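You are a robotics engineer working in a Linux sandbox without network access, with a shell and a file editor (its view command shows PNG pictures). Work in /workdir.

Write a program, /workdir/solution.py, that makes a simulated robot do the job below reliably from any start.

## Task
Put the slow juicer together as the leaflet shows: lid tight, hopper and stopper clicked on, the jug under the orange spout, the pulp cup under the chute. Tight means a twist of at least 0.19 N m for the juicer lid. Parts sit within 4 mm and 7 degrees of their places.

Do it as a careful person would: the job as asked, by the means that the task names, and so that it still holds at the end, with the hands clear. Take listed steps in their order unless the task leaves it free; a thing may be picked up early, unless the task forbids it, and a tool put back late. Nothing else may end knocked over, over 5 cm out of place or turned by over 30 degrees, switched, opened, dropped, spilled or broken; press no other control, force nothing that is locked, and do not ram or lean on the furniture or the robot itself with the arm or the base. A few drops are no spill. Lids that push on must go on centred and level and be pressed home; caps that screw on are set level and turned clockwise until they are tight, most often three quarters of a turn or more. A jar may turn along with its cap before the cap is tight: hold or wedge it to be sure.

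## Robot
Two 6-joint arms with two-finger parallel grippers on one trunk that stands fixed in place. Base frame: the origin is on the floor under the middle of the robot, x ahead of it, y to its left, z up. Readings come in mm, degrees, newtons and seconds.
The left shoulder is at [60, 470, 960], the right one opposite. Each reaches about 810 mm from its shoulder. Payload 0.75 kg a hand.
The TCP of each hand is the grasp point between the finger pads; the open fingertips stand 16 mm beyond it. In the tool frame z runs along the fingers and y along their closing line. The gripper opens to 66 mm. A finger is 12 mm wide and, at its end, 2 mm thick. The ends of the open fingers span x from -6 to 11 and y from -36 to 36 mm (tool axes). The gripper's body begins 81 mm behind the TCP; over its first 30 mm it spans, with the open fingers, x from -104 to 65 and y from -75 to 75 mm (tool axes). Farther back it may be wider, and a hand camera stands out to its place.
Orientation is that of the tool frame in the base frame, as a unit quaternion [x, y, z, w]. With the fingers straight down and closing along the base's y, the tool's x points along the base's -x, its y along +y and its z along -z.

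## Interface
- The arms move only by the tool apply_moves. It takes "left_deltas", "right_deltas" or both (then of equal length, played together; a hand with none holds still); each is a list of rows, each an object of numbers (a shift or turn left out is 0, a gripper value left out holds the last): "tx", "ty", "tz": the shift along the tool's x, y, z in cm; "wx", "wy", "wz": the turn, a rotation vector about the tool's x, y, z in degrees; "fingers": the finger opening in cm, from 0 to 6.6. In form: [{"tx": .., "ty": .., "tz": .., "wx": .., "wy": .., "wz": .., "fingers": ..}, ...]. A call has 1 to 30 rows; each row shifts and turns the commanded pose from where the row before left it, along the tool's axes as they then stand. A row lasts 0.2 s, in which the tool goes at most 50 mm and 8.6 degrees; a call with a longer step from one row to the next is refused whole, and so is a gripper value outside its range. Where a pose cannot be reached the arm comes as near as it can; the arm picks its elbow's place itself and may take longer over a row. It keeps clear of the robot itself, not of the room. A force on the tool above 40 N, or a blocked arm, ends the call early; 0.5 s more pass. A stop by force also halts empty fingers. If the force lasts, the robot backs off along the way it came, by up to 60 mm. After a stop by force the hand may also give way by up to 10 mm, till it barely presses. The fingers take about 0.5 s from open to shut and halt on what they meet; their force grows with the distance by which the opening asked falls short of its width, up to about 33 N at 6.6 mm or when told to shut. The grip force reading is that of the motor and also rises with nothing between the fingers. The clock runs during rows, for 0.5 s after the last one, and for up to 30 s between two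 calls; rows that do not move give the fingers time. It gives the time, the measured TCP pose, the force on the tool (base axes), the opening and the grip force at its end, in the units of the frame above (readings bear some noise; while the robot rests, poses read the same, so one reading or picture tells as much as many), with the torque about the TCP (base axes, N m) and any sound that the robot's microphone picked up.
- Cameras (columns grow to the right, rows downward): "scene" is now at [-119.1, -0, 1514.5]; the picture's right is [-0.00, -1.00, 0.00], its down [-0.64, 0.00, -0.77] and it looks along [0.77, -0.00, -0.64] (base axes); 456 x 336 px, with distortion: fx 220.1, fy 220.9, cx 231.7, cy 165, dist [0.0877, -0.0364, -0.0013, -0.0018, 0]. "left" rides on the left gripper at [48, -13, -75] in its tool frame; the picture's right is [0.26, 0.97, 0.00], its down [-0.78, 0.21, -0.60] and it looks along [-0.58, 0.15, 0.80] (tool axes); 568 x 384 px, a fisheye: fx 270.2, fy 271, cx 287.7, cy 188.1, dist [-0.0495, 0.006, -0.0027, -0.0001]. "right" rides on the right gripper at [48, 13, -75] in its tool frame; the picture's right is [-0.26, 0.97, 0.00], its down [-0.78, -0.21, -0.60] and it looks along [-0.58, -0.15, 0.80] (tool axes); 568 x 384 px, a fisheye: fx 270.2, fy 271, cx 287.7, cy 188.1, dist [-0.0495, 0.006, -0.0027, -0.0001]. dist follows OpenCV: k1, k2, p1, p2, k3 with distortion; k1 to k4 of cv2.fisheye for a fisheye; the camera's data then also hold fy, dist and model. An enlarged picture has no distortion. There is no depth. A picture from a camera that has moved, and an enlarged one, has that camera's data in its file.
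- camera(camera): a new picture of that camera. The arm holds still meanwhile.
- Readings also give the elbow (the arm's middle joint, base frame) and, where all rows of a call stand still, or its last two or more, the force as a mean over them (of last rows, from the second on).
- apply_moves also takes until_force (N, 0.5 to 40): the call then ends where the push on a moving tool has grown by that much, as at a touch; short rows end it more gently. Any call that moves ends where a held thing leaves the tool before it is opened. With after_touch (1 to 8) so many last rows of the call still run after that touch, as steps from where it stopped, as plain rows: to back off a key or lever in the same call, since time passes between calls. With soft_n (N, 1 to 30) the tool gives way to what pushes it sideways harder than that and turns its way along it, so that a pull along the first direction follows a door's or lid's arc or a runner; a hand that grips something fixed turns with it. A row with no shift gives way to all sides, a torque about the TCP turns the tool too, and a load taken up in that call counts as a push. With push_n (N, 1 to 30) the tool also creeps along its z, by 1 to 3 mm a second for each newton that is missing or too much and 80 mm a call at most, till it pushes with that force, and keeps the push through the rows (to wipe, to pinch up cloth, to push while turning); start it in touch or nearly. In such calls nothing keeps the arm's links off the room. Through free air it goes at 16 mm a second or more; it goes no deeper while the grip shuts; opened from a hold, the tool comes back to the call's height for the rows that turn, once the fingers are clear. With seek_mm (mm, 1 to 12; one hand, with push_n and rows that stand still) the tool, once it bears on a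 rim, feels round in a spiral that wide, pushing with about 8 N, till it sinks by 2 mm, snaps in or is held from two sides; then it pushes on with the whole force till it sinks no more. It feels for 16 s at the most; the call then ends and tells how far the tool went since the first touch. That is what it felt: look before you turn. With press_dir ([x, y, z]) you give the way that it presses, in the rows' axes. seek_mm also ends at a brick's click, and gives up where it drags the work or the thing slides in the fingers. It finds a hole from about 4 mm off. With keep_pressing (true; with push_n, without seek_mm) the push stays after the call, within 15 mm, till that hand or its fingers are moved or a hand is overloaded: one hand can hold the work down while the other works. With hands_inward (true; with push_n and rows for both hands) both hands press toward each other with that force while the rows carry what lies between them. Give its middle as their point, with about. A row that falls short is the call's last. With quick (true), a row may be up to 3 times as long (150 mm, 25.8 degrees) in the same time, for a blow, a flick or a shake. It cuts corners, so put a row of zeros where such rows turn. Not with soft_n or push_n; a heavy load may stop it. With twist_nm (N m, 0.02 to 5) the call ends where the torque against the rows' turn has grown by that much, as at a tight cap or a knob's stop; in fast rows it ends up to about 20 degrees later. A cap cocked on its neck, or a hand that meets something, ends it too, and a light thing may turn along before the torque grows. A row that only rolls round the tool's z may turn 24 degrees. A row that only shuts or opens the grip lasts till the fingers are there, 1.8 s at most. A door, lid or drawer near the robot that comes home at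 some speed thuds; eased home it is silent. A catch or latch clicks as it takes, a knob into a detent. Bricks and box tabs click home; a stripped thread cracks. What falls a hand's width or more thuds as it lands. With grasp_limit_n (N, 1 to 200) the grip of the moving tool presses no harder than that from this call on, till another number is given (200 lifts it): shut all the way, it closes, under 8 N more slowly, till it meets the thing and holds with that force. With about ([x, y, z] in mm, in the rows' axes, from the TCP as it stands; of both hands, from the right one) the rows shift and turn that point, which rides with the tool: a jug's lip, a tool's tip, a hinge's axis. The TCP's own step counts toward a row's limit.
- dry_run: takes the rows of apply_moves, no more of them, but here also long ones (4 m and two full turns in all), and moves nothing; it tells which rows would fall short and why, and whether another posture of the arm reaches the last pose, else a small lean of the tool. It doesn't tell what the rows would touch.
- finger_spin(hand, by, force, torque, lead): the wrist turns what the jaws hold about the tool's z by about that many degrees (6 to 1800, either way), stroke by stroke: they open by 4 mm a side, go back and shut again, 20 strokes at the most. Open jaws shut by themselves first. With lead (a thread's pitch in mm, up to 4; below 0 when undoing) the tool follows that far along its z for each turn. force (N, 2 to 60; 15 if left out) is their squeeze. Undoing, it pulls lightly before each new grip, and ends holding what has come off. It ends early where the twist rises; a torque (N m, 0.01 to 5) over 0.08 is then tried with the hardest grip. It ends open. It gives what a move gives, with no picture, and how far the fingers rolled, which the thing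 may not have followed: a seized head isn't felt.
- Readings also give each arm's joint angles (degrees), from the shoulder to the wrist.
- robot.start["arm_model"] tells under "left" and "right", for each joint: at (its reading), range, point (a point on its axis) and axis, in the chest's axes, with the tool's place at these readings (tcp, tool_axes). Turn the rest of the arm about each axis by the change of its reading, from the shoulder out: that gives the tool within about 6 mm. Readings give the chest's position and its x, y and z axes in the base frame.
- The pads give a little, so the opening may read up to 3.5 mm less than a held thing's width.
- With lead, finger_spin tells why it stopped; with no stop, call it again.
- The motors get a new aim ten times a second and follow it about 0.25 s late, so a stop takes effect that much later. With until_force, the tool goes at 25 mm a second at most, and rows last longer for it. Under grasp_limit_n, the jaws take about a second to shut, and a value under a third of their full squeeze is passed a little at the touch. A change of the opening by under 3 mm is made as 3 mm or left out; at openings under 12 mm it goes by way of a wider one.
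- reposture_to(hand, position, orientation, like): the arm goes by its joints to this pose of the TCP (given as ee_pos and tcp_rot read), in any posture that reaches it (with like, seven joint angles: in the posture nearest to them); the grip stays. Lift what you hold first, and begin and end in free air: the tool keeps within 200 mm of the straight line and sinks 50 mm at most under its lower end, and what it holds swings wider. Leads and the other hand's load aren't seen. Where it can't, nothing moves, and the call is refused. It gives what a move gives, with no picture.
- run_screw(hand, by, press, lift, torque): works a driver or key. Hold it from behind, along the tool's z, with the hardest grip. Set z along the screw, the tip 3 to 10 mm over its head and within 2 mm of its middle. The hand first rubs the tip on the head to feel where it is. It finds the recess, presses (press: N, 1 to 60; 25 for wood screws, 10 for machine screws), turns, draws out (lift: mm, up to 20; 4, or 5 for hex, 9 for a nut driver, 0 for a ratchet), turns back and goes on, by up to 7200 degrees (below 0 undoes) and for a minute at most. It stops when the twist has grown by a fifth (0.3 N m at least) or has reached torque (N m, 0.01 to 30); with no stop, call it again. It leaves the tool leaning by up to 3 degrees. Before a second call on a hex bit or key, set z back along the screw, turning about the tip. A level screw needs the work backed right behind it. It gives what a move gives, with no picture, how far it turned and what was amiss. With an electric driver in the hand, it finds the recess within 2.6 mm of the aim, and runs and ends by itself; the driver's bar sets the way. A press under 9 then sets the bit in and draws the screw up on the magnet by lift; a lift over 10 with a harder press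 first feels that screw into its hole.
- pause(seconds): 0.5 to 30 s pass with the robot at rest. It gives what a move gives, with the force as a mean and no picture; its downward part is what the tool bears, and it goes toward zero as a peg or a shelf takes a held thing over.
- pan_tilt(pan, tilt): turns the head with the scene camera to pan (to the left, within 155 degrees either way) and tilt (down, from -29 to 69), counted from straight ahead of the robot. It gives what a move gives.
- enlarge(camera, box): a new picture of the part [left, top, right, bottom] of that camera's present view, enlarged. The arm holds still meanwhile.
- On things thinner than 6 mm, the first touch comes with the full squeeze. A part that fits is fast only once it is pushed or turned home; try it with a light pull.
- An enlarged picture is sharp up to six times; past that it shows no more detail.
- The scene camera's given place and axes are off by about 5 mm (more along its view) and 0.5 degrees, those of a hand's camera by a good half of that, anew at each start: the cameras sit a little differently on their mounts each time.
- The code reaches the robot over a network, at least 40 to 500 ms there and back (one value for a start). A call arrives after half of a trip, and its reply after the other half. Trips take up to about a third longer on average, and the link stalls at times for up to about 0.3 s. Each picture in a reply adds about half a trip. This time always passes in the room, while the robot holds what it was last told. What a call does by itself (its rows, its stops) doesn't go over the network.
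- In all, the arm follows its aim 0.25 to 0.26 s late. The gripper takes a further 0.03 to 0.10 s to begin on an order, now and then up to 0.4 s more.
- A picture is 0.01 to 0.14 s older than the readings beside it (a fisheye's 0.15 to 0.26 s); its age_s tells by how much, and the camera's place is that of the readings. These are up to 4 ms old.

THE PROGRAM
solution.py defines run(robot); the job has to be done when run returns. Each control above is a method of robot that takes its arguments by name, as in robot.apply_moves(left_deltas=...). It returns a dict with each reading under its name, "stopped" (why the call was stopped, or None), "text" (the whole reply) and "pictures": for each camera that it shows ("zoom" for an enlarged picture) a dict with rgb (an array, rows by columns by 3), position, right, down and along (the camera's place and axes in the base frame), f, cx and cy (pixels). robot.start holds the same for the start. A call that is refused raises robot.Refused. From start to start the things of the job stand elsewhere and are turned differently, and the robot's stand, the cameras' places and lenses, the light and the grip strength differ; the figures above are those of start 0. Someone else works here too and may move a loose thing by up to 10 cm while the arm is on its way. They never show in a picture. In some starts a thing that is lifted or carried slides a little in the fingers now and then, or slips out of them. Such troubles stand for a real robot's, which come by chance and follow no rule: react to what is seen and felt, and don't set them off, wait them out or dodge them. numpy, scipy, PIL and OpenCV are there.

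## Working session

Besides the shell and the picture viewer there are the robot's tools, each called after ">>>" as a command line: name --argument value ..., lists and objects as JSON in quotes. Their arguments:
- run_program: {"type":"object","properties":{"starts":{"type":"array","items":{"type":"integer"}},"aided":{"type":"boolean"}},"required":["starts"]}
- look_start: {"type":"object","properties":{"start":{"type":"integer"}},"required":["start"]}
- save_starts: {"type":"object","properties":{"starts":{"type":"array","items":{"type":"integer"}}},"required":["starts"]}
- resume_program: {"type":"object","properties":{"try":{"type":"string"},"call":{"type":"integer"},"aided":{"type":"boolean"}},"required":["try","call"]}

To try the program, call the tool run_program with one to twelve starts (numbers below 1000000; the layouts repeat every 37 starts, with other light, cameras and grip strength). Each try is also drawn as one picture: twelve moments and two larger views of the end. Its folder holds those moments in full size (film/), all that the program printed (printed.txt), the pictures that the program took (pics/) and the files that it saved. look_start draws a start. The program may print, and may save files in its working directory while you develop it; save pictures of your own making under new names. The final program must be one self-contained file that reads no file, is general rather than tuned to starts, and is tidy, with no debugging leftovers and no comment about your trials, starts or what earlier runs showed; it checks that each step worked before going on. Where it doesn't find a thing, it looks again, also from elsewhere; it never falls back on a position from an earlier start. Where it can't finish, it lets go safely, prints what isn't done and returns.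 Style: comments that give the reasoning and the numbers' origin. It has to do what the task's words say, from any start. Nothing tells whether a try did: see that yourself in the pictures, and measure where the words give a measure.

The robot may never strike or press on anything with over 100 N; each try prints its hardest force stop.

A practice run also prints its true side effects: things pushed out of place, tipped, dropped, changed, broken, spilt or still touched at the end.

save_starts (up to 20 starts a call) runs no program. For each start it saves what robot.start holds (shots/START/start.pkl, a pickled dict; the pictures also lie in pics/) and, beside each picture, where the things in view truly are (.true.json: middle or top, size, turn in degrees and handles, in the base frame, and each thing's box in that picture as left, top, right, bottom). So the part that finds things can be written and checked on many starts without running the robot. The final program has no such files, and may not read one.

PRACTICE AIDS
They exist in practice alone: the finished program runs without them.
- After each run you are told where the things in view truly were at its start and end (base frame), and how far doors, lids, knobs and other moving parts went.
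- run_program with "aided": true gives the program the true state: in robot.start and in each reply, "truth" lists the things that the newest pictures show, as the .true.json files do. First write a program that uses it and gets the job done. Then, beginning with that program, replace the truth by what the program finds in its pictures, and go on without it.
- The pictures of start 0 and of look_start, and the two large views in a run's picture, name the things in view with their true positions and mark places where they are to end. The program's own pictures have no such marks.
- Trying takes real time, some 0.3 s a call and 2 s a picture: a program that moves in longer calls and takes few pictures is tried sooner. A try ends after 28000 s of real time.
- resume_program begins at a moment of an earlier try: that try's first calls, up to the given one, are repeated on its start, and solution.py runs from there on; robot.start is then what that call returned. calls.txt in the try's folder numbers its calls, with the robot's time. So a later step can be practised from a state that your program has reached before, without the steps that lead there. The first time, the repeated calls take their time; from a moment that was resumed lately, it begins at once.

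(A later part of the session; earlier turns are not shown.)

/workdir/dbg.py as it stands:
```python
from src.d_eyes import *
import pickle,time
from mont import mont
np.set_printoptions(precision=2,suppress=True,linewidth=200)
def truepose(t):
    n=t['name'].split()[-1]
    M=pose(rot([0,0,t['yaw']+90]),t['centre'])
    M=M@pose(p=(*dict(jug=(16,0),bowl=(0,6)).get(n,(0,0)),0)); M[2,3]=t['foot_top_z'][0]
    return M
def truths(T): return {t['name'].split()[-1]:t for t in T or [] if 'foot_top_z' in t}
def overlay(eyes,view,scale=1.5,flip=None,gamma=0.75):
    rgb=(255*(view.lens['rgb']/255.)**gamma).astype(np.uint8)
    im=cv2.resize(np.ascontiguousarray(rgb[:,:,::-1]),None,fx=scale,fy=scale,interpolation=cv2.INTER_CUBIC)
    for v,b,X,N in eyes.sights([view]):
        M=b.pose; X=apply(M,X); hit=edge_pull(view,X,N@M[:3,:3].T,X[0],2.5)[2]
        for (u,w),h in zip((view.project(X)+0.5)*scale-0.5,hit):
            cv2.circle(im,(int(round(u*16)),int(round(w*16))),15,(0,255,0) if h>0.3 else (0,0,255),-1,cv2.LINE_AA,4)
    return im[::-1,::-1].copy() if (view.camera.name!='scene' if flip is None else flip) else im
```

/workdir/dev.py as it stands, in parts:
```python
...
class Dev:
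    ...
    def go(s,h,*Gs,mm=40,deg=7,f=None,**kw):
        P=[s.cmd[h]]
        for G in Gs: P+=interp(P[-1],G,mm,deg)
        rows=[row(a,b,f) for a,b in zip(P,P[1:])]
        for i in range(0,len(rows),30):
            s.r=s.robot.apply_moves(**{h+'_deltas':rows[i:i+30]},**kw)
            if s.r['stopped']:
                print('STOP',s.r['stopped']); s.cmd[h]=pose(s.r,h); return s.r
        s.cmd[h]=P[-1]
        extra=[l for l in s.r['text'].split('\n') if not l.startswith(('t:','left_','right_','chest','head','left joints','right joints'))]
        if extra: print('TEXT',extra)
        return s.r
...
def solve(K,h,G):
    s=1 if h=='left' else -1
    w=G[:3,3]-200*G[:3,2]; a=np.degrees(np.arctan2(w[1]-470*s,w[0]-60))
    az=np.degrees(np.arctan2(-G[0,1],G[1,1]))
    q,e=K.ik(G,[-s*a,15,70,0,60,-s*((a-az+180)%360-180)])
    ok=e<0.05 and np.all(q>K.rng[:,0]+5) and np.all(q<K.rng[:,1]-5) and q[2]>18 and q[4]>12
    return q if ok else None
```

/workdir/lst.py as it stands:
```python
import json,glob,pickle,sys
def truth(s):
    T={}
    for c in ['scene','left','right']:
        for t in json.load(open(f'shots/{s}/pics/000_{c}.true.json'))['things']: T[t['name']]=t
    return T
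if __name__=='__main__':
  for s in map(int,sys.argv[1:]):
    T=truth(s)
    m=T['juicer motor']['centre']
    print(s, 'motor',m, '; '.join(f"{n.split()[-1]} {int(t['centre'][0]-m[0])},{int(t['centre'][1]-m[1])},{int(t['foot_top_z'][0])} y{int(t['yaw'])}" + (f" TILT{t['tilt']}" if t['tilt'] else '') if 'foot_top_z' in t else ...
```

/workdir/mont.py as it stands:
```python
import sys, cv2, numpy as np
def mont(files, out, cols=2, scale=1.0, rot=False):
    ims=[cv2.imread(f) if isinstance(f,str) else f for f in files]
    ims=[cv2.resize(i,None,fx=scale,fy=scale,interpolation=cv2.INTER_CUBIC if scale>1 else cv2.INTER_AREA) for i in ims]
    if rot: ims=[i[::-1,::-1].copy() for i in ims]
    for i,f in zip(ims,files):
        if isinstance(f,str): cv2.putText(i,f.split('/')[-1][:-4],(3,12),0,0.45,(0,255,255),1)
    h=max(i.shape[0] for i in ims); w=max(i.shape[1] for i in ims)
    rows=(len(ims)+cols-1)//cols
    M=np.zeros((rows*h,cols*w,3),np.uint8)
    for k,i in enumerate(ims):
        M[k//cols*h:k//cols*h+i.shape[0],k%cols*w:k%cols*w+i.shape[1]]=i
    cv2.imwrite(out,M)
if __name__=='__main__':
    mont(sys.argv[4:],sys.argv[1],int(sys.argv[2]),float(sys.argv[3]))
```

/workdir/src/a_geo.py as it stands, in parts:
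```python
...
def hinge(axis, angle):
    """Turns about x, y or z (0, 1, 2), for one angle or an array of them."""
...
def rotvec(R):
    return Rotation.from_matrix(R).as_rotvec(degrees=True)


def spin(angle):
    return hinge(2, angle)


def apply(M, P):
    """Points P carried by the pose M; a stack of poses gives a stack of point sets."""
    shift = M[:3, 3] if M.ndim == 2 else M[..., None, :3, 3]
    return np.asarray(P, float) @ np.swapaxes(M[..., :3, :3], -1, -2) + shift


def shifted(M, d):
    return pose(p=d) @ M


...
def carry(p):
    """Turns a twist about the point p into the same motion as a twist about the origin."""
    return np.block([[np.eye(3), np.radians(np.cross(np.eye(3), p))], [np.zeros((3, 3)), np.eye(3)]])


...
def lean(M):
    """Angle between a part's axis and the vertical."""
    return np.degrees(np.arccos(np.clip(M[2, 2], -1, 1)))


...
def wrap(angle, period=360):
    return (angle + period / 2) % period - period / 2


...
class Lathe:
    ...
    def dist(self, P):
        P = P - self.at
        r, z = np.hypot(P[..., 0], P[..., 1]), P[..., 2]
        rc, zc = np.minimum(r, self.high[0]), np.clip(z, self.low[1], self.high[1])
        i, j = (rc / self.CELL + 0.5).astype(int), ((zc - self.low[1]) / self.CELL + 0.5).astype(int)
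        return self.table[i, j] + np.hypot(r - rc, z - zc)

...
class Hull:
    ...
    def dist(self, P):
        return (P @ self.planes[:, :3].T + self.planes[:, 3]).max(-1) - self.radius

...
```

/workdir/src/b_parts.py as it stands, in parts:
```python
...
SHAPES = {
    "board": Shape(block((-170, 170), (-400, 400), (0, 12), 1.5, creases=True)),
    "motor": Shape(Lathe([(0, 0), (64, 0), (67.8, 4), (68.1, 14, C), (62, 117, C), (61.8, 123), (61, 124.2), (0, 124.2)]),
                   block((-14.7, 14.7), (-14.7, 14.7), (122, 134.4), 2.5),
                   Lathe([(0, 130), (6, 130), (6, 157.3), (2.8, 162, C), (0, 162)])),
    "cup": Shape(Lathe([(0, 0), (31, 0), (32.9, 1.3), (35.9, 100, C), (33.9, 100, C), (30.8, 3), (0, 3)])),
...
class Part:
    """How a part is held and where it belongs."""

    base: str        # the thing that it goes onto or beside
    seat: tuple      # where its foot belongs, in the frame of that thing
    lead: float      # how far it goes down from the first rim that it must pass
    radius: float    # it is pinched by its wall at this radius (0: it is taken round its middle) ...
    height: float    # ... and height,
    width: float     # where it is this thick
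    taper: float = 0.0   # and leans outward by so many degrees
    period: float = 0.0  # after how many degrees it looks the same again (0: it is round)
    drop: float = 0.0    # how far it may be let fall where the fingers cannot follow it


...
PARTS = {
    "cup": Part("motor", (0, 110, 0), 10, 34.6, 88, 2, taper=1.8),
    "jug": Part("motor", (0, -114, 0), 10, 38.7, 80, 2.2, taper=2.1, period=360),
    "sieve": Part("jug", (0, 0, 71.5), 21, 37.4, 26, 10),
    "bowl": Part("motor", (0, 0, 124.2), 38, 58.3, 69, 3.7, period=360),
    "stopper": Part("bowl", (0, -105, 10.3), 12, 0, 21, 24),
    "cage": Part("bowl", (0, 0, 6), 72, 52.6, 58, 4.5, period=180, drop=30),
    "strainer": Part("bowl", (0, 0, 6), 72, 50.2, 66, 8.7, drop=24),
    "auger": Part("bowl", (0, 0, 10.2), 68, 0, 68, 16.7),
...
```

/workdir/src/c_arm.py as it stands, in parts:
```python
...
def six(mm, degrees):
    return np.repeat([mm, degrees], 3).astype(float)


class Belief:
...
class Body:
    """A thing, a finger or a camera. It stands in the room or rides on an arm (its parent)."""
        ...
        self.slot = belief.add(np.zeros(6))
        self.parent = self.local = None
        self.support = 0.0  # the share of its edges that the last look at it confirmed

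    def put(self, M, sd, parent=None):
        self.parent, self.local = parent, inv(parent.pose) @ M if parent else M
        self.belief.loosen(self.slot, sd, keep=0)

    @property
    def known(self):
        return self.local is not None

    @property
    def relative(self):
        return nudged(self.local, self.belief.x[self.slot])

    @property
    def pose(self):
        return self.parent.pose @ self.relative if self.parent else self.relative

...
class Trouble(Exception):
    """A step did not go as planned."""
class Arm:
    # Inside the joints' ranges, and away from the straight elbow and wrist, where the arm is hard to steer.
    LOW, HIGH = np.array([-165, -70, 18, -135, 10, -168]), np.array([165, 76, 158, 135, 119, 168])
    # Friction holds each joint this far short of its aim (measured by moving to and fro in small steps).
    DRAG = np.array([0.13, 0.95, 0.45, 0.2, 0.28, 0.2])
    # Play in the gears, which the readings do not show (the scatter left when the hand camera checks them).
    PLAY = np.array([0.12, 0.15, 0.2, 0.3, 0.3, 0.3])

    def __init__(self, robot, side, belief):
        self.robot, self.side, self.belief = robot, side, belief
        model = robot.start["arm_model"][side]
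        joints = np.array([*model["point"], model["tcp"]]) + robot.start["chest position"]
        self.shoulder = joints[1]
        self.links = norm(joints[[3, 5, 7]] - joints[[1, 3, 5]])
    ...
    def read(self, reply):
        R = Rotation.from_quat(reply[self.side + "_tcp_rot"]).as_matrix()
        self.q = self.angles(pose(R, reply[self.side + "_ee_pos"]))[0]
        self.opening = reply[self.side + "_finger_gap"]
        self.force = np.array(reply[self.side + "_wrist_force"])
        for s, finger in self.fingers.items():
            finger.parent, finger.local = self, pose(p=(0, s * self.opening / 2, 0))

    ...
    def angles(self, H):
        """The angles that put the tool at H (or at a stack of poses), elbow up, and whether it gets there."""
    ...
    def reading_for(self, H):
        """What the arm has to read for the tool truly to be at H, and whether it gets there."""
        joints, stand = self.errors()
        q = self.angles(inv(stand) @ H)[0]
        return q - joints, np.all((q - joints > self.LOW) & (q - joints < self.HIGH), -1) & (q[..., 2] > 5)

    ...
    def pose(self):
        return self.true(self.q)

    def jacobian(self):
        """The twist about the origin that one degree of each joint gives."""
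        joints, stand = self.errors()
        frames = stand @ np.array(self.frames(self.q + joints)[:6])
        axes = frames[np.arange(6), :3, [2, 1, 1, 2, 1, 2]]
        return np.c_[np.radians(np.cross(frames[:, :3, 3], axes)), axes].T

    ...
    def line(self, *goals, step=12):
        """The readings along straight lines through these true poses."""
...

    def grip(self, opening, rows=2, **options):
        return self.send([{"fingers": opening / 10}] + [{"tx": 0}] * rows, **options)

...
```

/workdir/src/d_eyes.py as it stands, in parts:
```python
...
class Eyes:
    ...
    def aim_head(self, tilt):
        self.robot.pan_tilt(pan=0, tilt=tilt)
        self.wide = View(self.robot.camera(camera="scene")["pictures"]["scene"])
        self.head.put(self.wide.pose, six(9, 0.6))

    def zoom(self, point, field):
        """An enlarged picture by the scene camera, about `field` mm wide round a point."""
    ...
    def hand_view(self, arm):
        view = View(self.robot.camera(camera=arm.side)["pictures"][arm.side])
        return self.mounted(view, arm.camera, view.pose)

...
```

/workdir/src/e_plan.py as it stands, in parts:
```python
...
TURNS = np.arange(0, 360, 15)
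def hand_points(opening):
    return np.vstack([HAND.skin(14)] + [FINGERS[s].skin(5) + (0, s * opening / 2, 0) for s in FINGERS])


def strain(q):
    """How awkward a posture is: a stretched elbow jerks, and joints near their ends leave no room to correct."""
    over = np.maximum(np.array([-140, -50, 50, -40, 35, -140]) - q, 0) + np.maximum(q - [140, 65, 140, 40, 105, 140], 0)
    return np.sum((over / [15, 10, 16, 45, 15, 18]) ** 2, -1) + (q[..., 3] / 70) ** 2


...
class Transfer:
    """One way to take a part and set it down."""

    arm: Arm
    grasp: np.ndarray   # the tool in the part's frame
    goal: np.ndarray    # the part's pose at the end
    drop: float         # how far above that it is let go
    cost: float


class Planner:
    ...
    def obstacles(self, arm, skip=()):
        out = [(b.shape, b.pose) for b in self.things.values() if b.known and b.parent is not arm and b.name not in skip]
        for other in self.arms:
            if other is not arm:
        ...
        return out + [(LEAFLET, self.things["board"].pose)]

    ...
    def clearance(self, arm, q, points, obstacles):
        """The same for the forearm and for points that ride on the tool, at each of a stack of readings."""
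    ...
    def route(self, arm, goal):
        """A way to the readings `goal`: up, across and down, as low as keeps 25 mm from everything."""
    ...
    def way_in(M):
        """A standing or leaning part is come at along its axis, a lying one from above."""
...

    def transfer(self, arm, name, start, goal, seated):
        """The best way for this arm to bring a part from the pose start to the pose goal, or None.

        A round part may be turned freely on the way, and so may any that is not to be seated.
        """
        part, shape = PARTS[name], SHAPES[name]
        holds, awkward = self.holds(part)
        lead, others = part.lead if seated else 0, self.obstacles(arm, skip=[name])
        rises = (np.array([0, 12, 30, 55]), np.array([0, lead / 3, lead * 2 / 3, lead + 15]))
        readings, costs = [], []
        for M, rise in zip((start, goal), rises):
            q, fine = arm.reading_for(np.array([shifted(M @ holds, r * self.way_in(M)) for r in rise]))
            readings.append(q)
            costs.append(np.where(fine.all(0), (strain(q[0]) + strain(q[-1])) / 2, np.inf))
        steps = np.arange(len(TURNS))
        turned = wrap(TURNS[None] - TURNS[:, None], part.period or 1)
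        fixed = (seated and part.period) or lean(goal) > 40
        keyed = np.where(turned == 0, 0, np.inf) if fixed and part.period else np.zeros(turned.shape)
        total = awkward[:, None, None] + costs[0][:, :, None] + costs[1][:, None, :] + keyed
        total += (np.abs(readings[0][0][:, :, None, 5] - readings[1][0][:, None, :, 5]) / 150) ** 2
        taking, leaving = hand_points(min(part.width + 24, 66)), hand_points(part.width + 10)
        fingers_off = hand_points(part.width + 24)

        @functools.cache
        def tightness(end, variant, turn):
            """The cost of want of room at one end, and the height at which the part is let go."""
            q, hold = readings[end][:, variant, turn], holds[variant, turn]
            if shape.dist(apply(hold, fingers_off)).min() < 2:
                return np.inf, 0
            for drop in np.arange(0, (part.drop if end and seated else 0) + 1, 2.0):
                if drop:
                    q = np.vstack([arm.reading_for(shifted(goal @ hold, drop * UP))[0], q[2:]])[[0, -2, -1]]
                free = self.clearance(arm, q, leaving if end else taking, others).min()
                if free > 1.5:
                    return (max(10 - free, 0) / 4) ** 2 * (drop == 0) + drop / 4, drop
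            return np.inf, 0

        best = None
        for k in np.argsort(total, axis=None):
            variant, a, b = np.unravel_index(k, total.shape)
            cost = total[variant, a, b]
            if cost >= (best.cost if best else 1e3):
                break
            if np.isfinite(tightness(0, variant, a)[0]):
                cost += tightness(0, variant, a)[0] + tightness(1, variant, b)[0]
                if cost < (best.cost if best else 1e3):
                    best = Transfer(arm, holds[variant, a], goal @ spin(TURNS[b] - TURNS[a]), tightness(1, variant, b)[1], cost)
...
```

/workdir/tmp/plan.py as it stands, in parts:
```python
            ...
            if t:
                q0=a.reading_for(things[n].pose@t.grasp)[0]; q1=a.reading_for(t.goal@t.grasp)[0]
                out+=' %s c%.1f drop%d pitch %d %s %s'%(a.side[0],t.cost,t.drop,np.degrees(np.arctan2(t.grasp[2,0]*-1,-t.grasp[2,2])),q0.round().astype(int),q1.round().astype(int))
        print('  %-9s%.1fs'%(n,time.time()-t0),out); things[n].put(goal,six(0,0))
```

View /workdir/tmp/a.png

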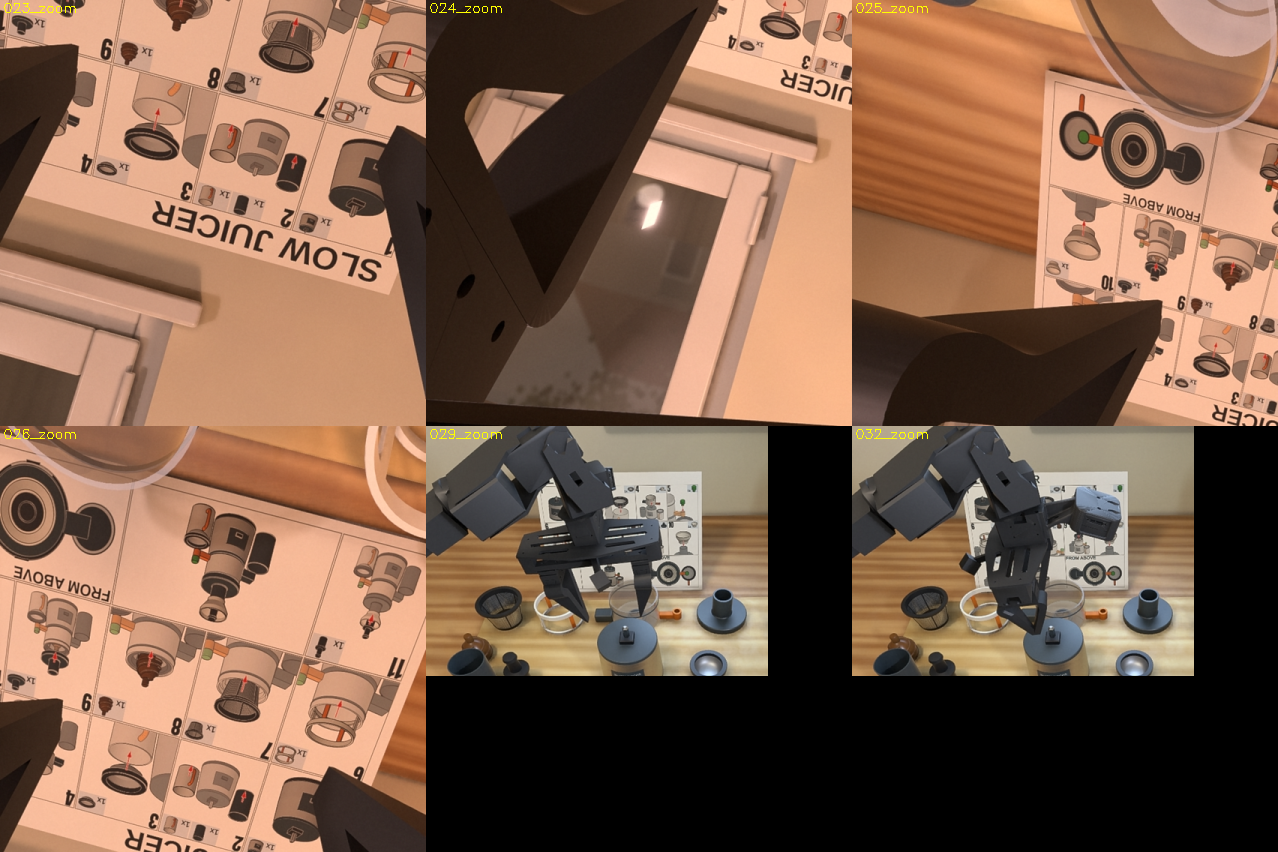

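```bash
cd /workdir && python3 - <<'E'
import re
s=open('src/e_plan.py').read()
a=s.index('    def transfer(self')
s=s[:a]+'''    def transfer(self, arm, name, start, goal, seated):
        """The best way for this arm to bring a part from the pose start to the pose goal, or None.

        A round part may be turned freely on the way, and so may any that is not to be seated.
        """
        part, shape = PARTS[name], SHAPES[name]
        holds, awkward = self.holds(part)
        (drop, lead), others = (part.drop, part.lead) if seated else (0, 0), self.obstacles(arm, skip=[name])
        readings, costs = [], []
        for M, rises in ((start, (0, 12, 30, 55)), (goal, np.linspace(drop, lead + 15, 4))):
            q, fine = arm.reading_for(np.array([shifted(M @ holds, r * self.way_in(M)) for r in rises]))
            readings.append(q)
            costs.append(np.where(fine.all(0), (strain(q[0]) + strain(q[-1])) / 2, np.inf))
        turned = wrap(TURNS[None] - TURNS[:, None], part.period or 1)
        keyed = np.where(turned == 0, 0, np.inf) if seated else np.zeros(turned.shape)
        total = awkward[:, None, None] + costs[0][:, :, None] + costs[1][:, None, :] + keyed
        total += (np.abs(readings[0][0][:, :, None, 5] - readings[1][0][:, None, :, 5]) / 150) ** 2
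        hands = hand_points(min(part.width + 24, 66)), hand_points(part.width + 10)

        @functools.cache
        def tightness(end, variant, turn):
            """The cost of want of room at one end."""
            if shape.dist(apply(holds[variant, turn], hands[0])).min() < 2:
                return np.inf
            free = self.clearance(arm, readings[end][:, variant, turn], hands[end], others).min()
            return np.inf if free < 0.5 else 0 if end and drop else (max(10 - free, 0) / 4) ** 2

        best = None
        for k in np.argsort(total, axis=None):
            variant, a, b = np.unravel_index(k, total.shape)
            cost, bound = total[variant, a, b], best.cost if best else 1e3
            if cost >= bound:
                break
            if cost + tightness(0, variant, a) < bound:
                cost += tightness(0, variant, a) + tightness(1, variant, b)
                if cost < bound:
                    best = Transfer(arm, holds[variant, a], TURNS[b] - TURNS[a], cost)
        return best
'''
s=s.replace('''    goal: np.ndarray    # the part's pose at the end
    drop: float         # how far above that it is let go
''','''    turn: float         # by how much the part ends turned about its axis from the goal's pose
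''')
open('src/e_plan.py','w').write(s)
s=open('src/b_parts.py').read()
s=s.replace('period=180, drop=30','period=180, drop=23').replace('8.7, drop=24','8.7, drop=15').replace("how far it may be let fall where","how far it is let fall where")
open('src/b_parts.py','w').write(s)
s=open('tmp/plan.py').read()
s=s.replace("t.goal@t.grasp","goal@spin(t.turn)@t.grasp").replace(" drop%d","").replace("t.cost,t.drop,","t.cost,")
open('tmp/plan.py','w').write(s)
E
OMP_NUM_THREADS=1 python3 tmp/plan.py 1 0
```

```text
1 [421. 120.]
  cup      0.1s  l c0.1 pitch 20 [  -9   32   94   16   69 -136] [ -35   50   62   11   85 -143]
  jug      0.0s  r c0.1 pitch 20 [ 19  27 104  16  31 -30] [ 47  56  53   8  52 -16]
  sieve    1.4s  l c4.3 pitch 29 [-64  74  31  26  56 -57] [-58  47  69  11  35 -20] r c0.4 pitch 20 [ 44  53  71   8  37 -19] [ 48  54  53   5  54 -14]
  bowl     0.0s  l c0.1 pitch 29 [-27  59  52  -3  39   5] [-39  21  91   8  39 -14]
  stopper  0.9s  l c2.3 pitch 9 [ 17  32 114 -15  39 121] [-50  55  39  -4  78  25]
  cage     0.0s  l c0.1 pitch 20 [-22  50  68   4  42  -9] [-54  36  66  14  63 -44]
  strainer 0.0s  l c0.0 pitch 20 [ 4 45 75 -2 39  6] [-37  29  76  -3  55   9]
  auger    0.0s  l c0.1 pitch 9 [ 3 31 98  0 41  1] [-44  34  65   0  71   1]
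  lid      0.0s  r c2.5 pitch 50 [ 24  67  50  59  44 -89] [58 50 45  3 35 -3]
  hopper   0.0s  r c3.0 pitch 50 [   5   65   56   47   83 -125] [ 58  48  38  18  47 -23]
  pusher   0.0s  l c0.8 pitch 29 [ -3  17 120 -47  36  97] [-40  20  70 -11  62  23]
0 [421. -30.]
  cup      0.0s  l c0.0 pitch 20 [-33  32  93  -1  34   8] [-50  40  80  -3  40  12]
  jug      0.0s  r c0.4 pitch 20 [  12   42   78   15   74 -135] [ 32  41  80  21  47 -55]
  sieve    1.5s  r c0.7 pitch 29 [  23   54   71   23   76 -140] [  30   52   59   21   91 -139]
  bowl     0.1s  l c2.5 pitch 50 [-44  70  41  46  32 -61] [-61  37  76  55  42 -81] r c0.9 pitch 40 [36 66 43 -7 31 10] [ 50  29  84 -25  31  37]
  stopper  1.3s 
  cage     0.0s  l c0.3 pitch 29 [-23  56  60  -6  34  11] [-54  43  59  15  52 -30]
  strainer 0.0s  l c0.3 pitch 29 [-16  55  61  -5  35   9] [-55  43  57 -12  53  25]
  auger    0.0s  l c1.1 pitch 40 [ -21   62   53   29   94 -137] [-60  42  60  27  45 -44]
  lid      0.0s  r c0.2 pitch 20 [23 52 67 -5 41 12] [51 41 49 -2 71  7]
  hopper   0.0s  r c0.3 pitch 29 [ -2  53  70  19  30 -33] [46 32 55 -1 63  1]
  pusher   0.0s  l c2.3 pitch 50 [ -28   50   78   33   92 -146] [-57  32  62  15  38 -20]
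```

```bash
cd /workdir && python3 - <<'E'
s=open('src/c_arm.py').read()
s=s.replace('''    @property
    def known(self):''','''    def shake(self, sd, about):
        """Allows that it has shifted and turned about a point (in its parent's frame) by sd."""
        A = carry(about - self.relative[:3, 3]) * sd
        self.belief.cov[self.slot, self.slot] += A @ A.T

    @property
    def known(self):''')
s=s.replace('''    def grip(self, opening''','''    def miss(self, H, point):
        """The twist, about a point that rides on the tool, that would take the tool to H."""
        twist = gap(self.pose, H)
        twist[:3] = apply(H, point) - apply(self.pose, point)
        return twist

    def steer(self, H, point, slack):
        """The readings for a short step to H, where `slack` says how closely each part of the twist matters.

        Shoulder and elbow stick and jerk, so they are left alone where the other joints can do the job.
        """
        J = carry(-apply(self.pose, point)) @ self.jacobian() / slack[:, None]
        miss, options = self.miss(H, point) / slack, []
        for free in ([0, 3, 4, 5], [0, 1, 3, 4, 5], [0, 2, 3, 4, 5], [0, 1, 2, 3, 4, 5]):
            step, A = np.zeros(6), J[:, free]
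            step[free] = np.linalg.solve(A.T @ A + np.eye(len(free)) / 6 ** 2, A.T @ miss)
            options.append((np.sum((J @ step - miss) ** 2) + np.sum((A * self.JERK[free]) ** 2), step))
        return self.q + min(options, key=lambda option: option[0])[1]

    def grip(self, opening''')
s=s.replace('''    # Play in the gears''','''    JERK = np.array([0.04, 0.25, 0.25, 0.08, 0.08, 0.08])  # and each start from rest scatters by this
    # Play in the gears''')
open('src/c_arm.py','w').write(s)
E
cat > src/f_moves.py <<'E'
from src.e_plan import *
# ----------------------------------------------------------------------------
# Handling
# ----------------------------------------------------------------------------

class Hands:
    def __init__(self, robot):
        self.robot, self.belief = robot, Belief()
        self.arms = [Arm(robot, side, self.belief) for side in ("left", "right")]
        self.things = {name: Body(self.belief, name, shape) for name, shape in SHAPES.items()}
        self.eyes = Eyes(robot, self.belief, self.arms, self.things)
        self.planner = Planner(self.arms, self.things)

    def home(self, arm):
        """The readings at which an arm is out of the scene camera's way and the other arm's."""
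        return arm.angles(pose(p=(250, 560 * np.sign(arm.shoulder[1]), 1080)) @ hinge(1, 170))[0]

    def move(self, arm, path, pace=30, **options):
        cut = arm.run(path, pace, **options)
        if cut:
            raise Trouble(f"the {arm.side} arm was stopped: {cut}")

    def travel(self, arm, H):
        goal, fine = arm.reading_for(H)
        if not fine:
            raise Trouble(f"the {arm.side} hand cannot reach")
        self.move(arm, self.planner.route(arm, goal), 25 if arm.held else 40)

    def rest(self, arm):
        if np.abs(arm.q - self.home(arm)).max() > 3:
            self.move(arm, self.planner.route(arm, self.home(arm)), 40)

    def look(self, arm, point):
        if arm.held:
            arm.held.shake(six(0.3, 0.4), PAD)
        return self.eyes.register(self.eyes.hand_view(arm), self.eyes.zoom(point, 300))

    def settle(self, arm, H, point, slack, tries=4, **options):
        """Steps toward H, by the readings, until the miss is within the slack."""
        for _ in range(tries):
            if np.all(np.abs(arm.miss(H, point)) < slack):
                return True
            self.move(arm, [arm.steer(H, point, slack)], 8, **options)
        return False
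E
cat > harness.py <<'E'
"""Practice only: call counting, checkpoints, overlays, truth."""
import sys, io, os
sys.path.insert(0,'/workdir')
from dbg import *
import src.b_parts as BP
KEYS={**{id(s):('S',n) for n,s in BP.SHAPES.items()},**{id(s):('F',n) for n,s in BP.FINGERS.items()}}
class Tap:
    def __init__(s,robot,n=0):
        s.robot,s.n,s.start,s.Refused=robot,n,robot.start,robot.Refused
        s.truth=truths(robot.start.get('truth')); s.last=robot.start; s.verbose=False; s.log=[]
    def __getattr__(s,name):
        def call(**kw):
            s.n+=1; r=getattr(s.robot,name)(**kw)
            s.truth.update(truths(r.get('truth')))
            if 't' in r and 'left_ee_pos' in r: s.last=r
            extra=[l for l in r['text'].split('\n') if l and not l.startswith(('t:','left_','right_','chest','head','left joints','right joints'))]
            if name not in('camera','enlarge') and (extra or r['stopped']): print(f'   [{s.n}] {name}',r['stopped'],extra)
            return r
        return call
def save(job,tag):
    class P(pickle.Pickler):
        def persistent_id(s,o):
            if o is job.robot: return ('R',0)
            return KEYS.get(id(o))
    job.eyes.wide.maps={}
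    with open(f'ck_{tag}.pkl','wb') as f: pickle.dump(job.robot.n,f); P(f).dump(job)
    print(f'== checkpoint {tag} at call {job.robot.n} t={job.robot.last.get("t")}')
def load(robot,path):
    with open(path,'rb') as f:
        tap=Tap(robot,pickle.load(f))
        class U(pickle.Unpickler):
            def persistent_load(s,k): return tap if k[0]=='R' else (BP.SHAPES if k[0]=='S' else BP.FINGERS)[k[1]]
        return U(f).load()
def spy(job):
    "save an overlay of every registration"
    import src.d_eyes as DE
    if hasattr(DE.Eyes,'plain'): return
    DE.Eyes.plain=DE.Eyes.register
    def register(self,*views,**kw):
        out=self.plain(*views,**kw)
        ims=[overlay(self,v,1.2) for v in views]
        mont(ims,f'v{self.robot.n:04d}.jpg',min(len(ims),3))
        return out
    DE.Eyes.register=register
def from_truth(job):
    T=job.robot.truth
    for n,b in job.things.items():
        if n in T: b.put(truepose(T[n]),[.7,.7,.2,.1,.1,.5] if n in('motor','board') else [2,2,.3,.3,.3,2])
def err(job,n):
    b=job.things[n]; t=job.robot.truth.get(n)
    if t is None: return ''
    M=b.pose; c=apply(M,b.shape.middle*[0,0,1]+{'jug':(-16,0,0),'bowl':(0,-6,0)}.get(n,(0,0,0)))
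    return f'{n}: est-true {(c-t["centre"]).round(1)} lean {lean(M):.1f}/{t["tilt"]} yaw {yaw(M):.1f}/{wrap(t["yaw"]+90):.0f} foot {M[2,3]:.1f}/{t["foot_top_z"][0]} sup {b.support:.2f}'
def state(a): return f'gap {a.opening} grip {a.reply[a.side+"_finger_force"]} F {a.force} q {a.q.round(1)}'
E
cat > solution.py <<'E'
import sys; sys.path.insert(0,'/workdir')
from harness import *
from src.f_moves import *

def pick(J,t,name):
    arm,body,part=t.arm,J.things[name],PARTS[name]
    at=lambda h: shifted(body.pose@t.grasp,h*J.planner.way_in(body.pose))
    for o in J.arms:
        if o is not arm: J.rest(o)
    arm.grip(min(part.width+24,66))
    J.travel(arm,at(55))
    for h in (22,0):
        J.look(arm,apply(body.pose,body.shape.middle)); print('  ',J.robot.n,err(J,name))
        J.move(arm,arm.line(at(h+6 if h==0 else h)),15); print('   miss',arm.miss(at(h),PAD))
    ok=J.settle(arm,at(0),PAD,np.array([1,1,1.5,2,2,2.])); print('   settled',ok,arm.miss(at(0),PAD))
    J.look(arm,apply(body.pose,body.shape.middle)); print('  ',J.robot.n,err(J,name),arm.miss(at(0),PAD))
    ok=J.settle(arm,at(0),PAD,np.array([1,1,1.5,2,2,2.])); print('   settled',ok,arm.miss(at(0),PAD))
    arm.grip(0,4); print('   shut',state(arm))
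    body.put(body.pose,six(0,0),arm); arm.held=body; body.shake(six(1,2),PAD)
    def slip(): 
        G=inv(body.relative); return (apply(G,PAD)-apply(t.grasp,PAD)).round(1), rotvec(t.grasp[:3,:3].T@G[:3,:3]).round(1)
    J.look(arm,apply(body.pose,body.shape.middle)); print('  ',J.robot.n,err(J,name),slip())
    J.move(arm,arm.line(shifted(arm.pose,45*UP)),10); body.shake(six(1,3),PAD)
    J.look(arm,apply(body.pose,body.shape.middle)); print('  ',J.robot.n,err(J,name),slip(),state(arm))
    return slip

def place(J,t,name,slip,depths=None):
    arm,body,part=t.arm,J.things[name],PARTS[name]; base=J.things[part.base]
    goal=lambda: base.pose@pose(p=part.seat)@spin(t.turn)
    at=lambda h: goal()@pose(p=h*UP)@inv(body.relative)
    foot=lambda: body.relative[:3,3]
    J.travel(arm,at(part.lead+25)); body.shake(six(1,2),PAD)
    slack=np.array([.5,.5,3,1.2,1.2,1.5 if part.period else 6])
    for h in (part.lead+8,part.lead+8):
        J.look(arm,body.pose[:3,3]); print('  ',J.robot.n,err(J,name),slip(),arm.miss(at(h),foot()))
        ok=J.settle(arm,at(h),foot(),slack); print('   settled',ok,arm.miss(at(h),foot()))
    h=part.lead+8
    while h>part.drop:
        h=max(h-14,part.drop)
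        J.move(arm,[arm.steer(at(h),foot(),slack*[1,1,.5,1,1,1])],5,touching=True); print('   down',h,arm.miss(at(h),foot()),arm.force)
        J.look(arm,body.pose[:3,3]); print('  ',J.robot.n,err(J,name),slip(),arm.miss(at(h),foot()))
        ok=J.settle(arm,at(h),foot(),slack*[1.5,1.5,3,2,2,2],2,touching=True); print('   settled',ok,arm.miss(at(h),foot()))
    save(J,name+'_in')
    arm.grip(part.width+10,3); arm.held=None
    body.put(goal(),six(2,1.5))
    J.look(arm,body.pose[:3,3]); print('  ',J.robot.n,err(J,name),gap(goal(),body.pose))
    J.move(arm,arm.line(shifted(arm.pose,50*UP)),15)
    J.look(arm,body.pose[:3,3]); print('  ',J.robot.n,err(J,name),gap(goal(),body.pose)); print('  ',err(J,part.base),err(J,'motor'))

def run(robot):
    J=Hands(Tap(robot)); spy(J)
    for a in J.arms: J.move(a,[J.home(a)],40)
    J.eyes.aim_head(55); from_truth(J)
    m=J.things['motor'].pose[:3,3]
    J.eyes.register(*[J.eyes.zoom(m+(70,y,40),450) for y in (330,0,-330)])
    for n in J.things: print(err(J,n))
    for name in ('cup','bowl','cage','strainer','auger'):
        save(J,name); part=PARTS[name]
        ts=[J.planner.transfer(a,name,J.things[name].pose,J.things[part.base].pose@pose(p=part.seat),True) for a in J.arms]
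        t=min([t for t in ts if t],key=lambda t:t.cost); print(name,t.arm.side,t.cost,t.turn)
        place(J,t,name,pick(J,t,name))
    save(J,'end')
E
```

```text
(no output)
```

>>> run_program --starts '[1]' --aided true

```text
start 1: the program ran to its end; ended at 411 s after 300 calls; force stops 0; side effects: none; picture: runs/009_start1/film.png
truly, at the start (base frame, mm): juice jug middle [420.0, -268.0, 803.0], turned -113.0 degrees; froth sieve middle [424.0, -51.0, 772.0], turned 87.0 degrees; pulp cup middle [391.0, 450.0, 807.0], turned -90.0 degrees; juicer bowl middle [604.0, 119.0, 796.0], turned -90.0 degrees; wiper cage middle [604.0, 315.0, 788.0], turned -90.0 degrees; juicer strainer middle [604.0, 455.0, 791.0], turned -90.0 degrees; juicer auger middle [486.0, 490.0, 794.0], turned 32.0 degrees; juicer pusher middle [402.0, 366.0, 807.0], turned 73.0 degrees; spout stopper middle [376.0, 533.0, 759.0], turned 28.0 degrees; juicer lid middle [604.0, -95.0, 794.0], turned -90.0 degrees; juicer hopper middle [569.0, -258.0, 782.0], turned 144.0 degrees; juicer motor middle [421.0, 120.0, 838.0], turned -90.0 degrees; long bamboo board middle [506.0, 120.0, 751.0], turned -90.0 degrees
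truly, at the end (base frame, mm): juice jug middle [420.0, -268.0, 803.0], turned -113.0 degrees; froth sieve middle [424.0, -51.0, 772.0], turned 87.0 degrees; pulp cup middle [445.0, 412.0, 807.0], turned -100.0 degrees; juicer bowl middle [422.0, 114.0, 921.0], turned -91.0 degrees; wiper cage middle [422.0, 121.0, 921.0], turned -91.0 degrees; juicer strainer middle [420.0, 119.0, 924.0], turned -146.0 degrees; juicer auger middle [422.0, 120.0, 929.0], turned -30.0 degrees; juicer pusher middle [402.0, 366.0, 807.0], turned 73.0 degrees; spout stopper middle [376.0, 533.0, 759.0], turned 28.0 degrees; juicer lid middle [604.0, -95.0, 794.0], turned -90.0 degrees; juicer hopper middle [569.0, -258.0, 782.0], turned 144.0 degrees; juicer motor middle [421.0, 120.0, 838.0], turned -90.0 degrees; long bamboo board middle [506.0, 120.0, 751.0], turned -90.0 degrees; juicer leaflet middle [812.0, 160.0, 878.0], turned -90.0 degrees
rray([ 0. , -0.3, -0.5]), array([-0.5,  1.5,  0.3])) [ 1.33 -3.51  2.88 -2.32 -2.25  0.02]
   settled False [ 1.97 -2.34  1.16 -2.03 -2.12  0.09]
   down 62 [ 0.99 -0.34 -0.09 -0.74 -0.8   0.2 ] [ 11.8 -11.9   2.8]
   267 auger: est-true [-1.  -1.   1.8] lean 1.3/2 yaw 74.3/74 foot 955.3/952.0 sup 0.63 (array([ 0.1, -0.3, -0.4]), array([-0.6,  1.4,  0.3])) [ 1.18 -0.59 -0.45 -0.77 -0.9   0.23]
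   settled False [ 0.85 -1.2  -1.18 -0.78 -0.9   0.23]
   down 48 [ 0.23 -2.14  2.43 -2.32 -2.11  0.22] [ 0.9 -1.2  3.4]
   272 auger: est-true [-1.2 -0.9  1.5] lean 3.1/4 yaw 74.3/74 foot 938.1/933.0 sup 0.72 (array([ 0.1, -0.3, -0.4]), array([-0.6,  1.5,  0.3])) [ 0.12 -1.66  2.76 -2.21 -2.04  0.21]
   settled False [ 0.83 -0.96 -0.28 -1.66 -1.83 -0.22]
   down 34 [ 1.01 -1.07  0.63 -0.79 -0.96 -0.36] [ 11.7 -10.3   2.1]
   277 auger: est-true [-0.5 -1.6  1. ] lean 1.1/2 yaw 74.8/74 foot 926.5/923.0 sup 0.73 (array([ 0.1, -0.1, -0.4]), array([-0.5,  1.6,  0.3])) [ 0.64 -0.93  0.38 -0.7  -0.78 -0.32]
   settled False [ 1.35 -1.43  0.52 -0.71 -0.79 -0.33]
   down 20 [ 1.19  0.16 -2.29 -1.32 -1.51 -0.14] [-3.7  2.7  3.4]
   282 auger: est-true [-0.6 -1.3  1.2] lean 1.8/2 yaw 74.7/74 foot 914.8/911.0 sup 0.82 (array([ 0.1, -0.1, -0.4]), array([-0.6,  2. ,  0.3])) [ 1.05  0.63 -1.9  -0.98 -1.37 -0.18]
   settled False [ 0.71  0.55 -1.79 -1.03 -1.25 -0.35]
   down 6 [ -0.13   0.79 -13.34  -1.23  -1.24   0.04] [-6.9  2.5 11.9]
   287 auger: est-true [ 0.1 -0.8  1.3] lean 2.1/3 yaw 74.3/74 foot 911.9/908.0 sup 0.79 (array([ 0.1, -0.1, -0.5]), array([-0.9,  1.9,  0.3])) [  0.55   1.01 -13.    -1.15  -1.61   0.14]
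   settled False [  0.21   1.18 -11.95  -1.15  -1.6    0.13]
   down 0.0 [ -5.82   6.58 -15.52   0.43   0.11   0.12] [ 5.  -8.9 23.1]
   292 auger: est-true [ 2.3 -3.4  0.3] lean 0.2/8 yaw 74.5/69 foot 908.8/902.0 sup 0.48 (array([-0.1, -0. , -0.7]), array([-0.7,  1.6,  0.4])) [ -5.79   6.53 -15.96   0.25   0.02  -0.03]
   settled False [ 2.79 -2.93  0.27 -1.97 -2.14 -0.04]
== checkpoint auger_in at call 294 t=404.4
   297 auger: est-true [-0.7 -0.5  1.7] lean 0.6/0 yaw 74.5/60 foot 893.2/892.0 sup 0.84 [-0.56  0.75  0.33  0.34  0.45  0.  ]
   300 auger: est-true [-0.7 -0.4  1.6] lean 0.7/0 yaw 74.5/60 foot 893.1/892.0 sup 0.80 [-0.61  0.85  0.28  0.41  0.5   0.01]
   bowl: est-true [-0.5 -1.   0.7] lean 0.1/0 yaw -0.5/-1 foot 882.7/882.0 sup 0.80 motor: est-true [ 0.2 -0.5  0.5] lean 0.1/0 yaw -0.1/0 foot 757.5/757.0 sup 0.84
== checkpoint end at call 300 t=410.3
```

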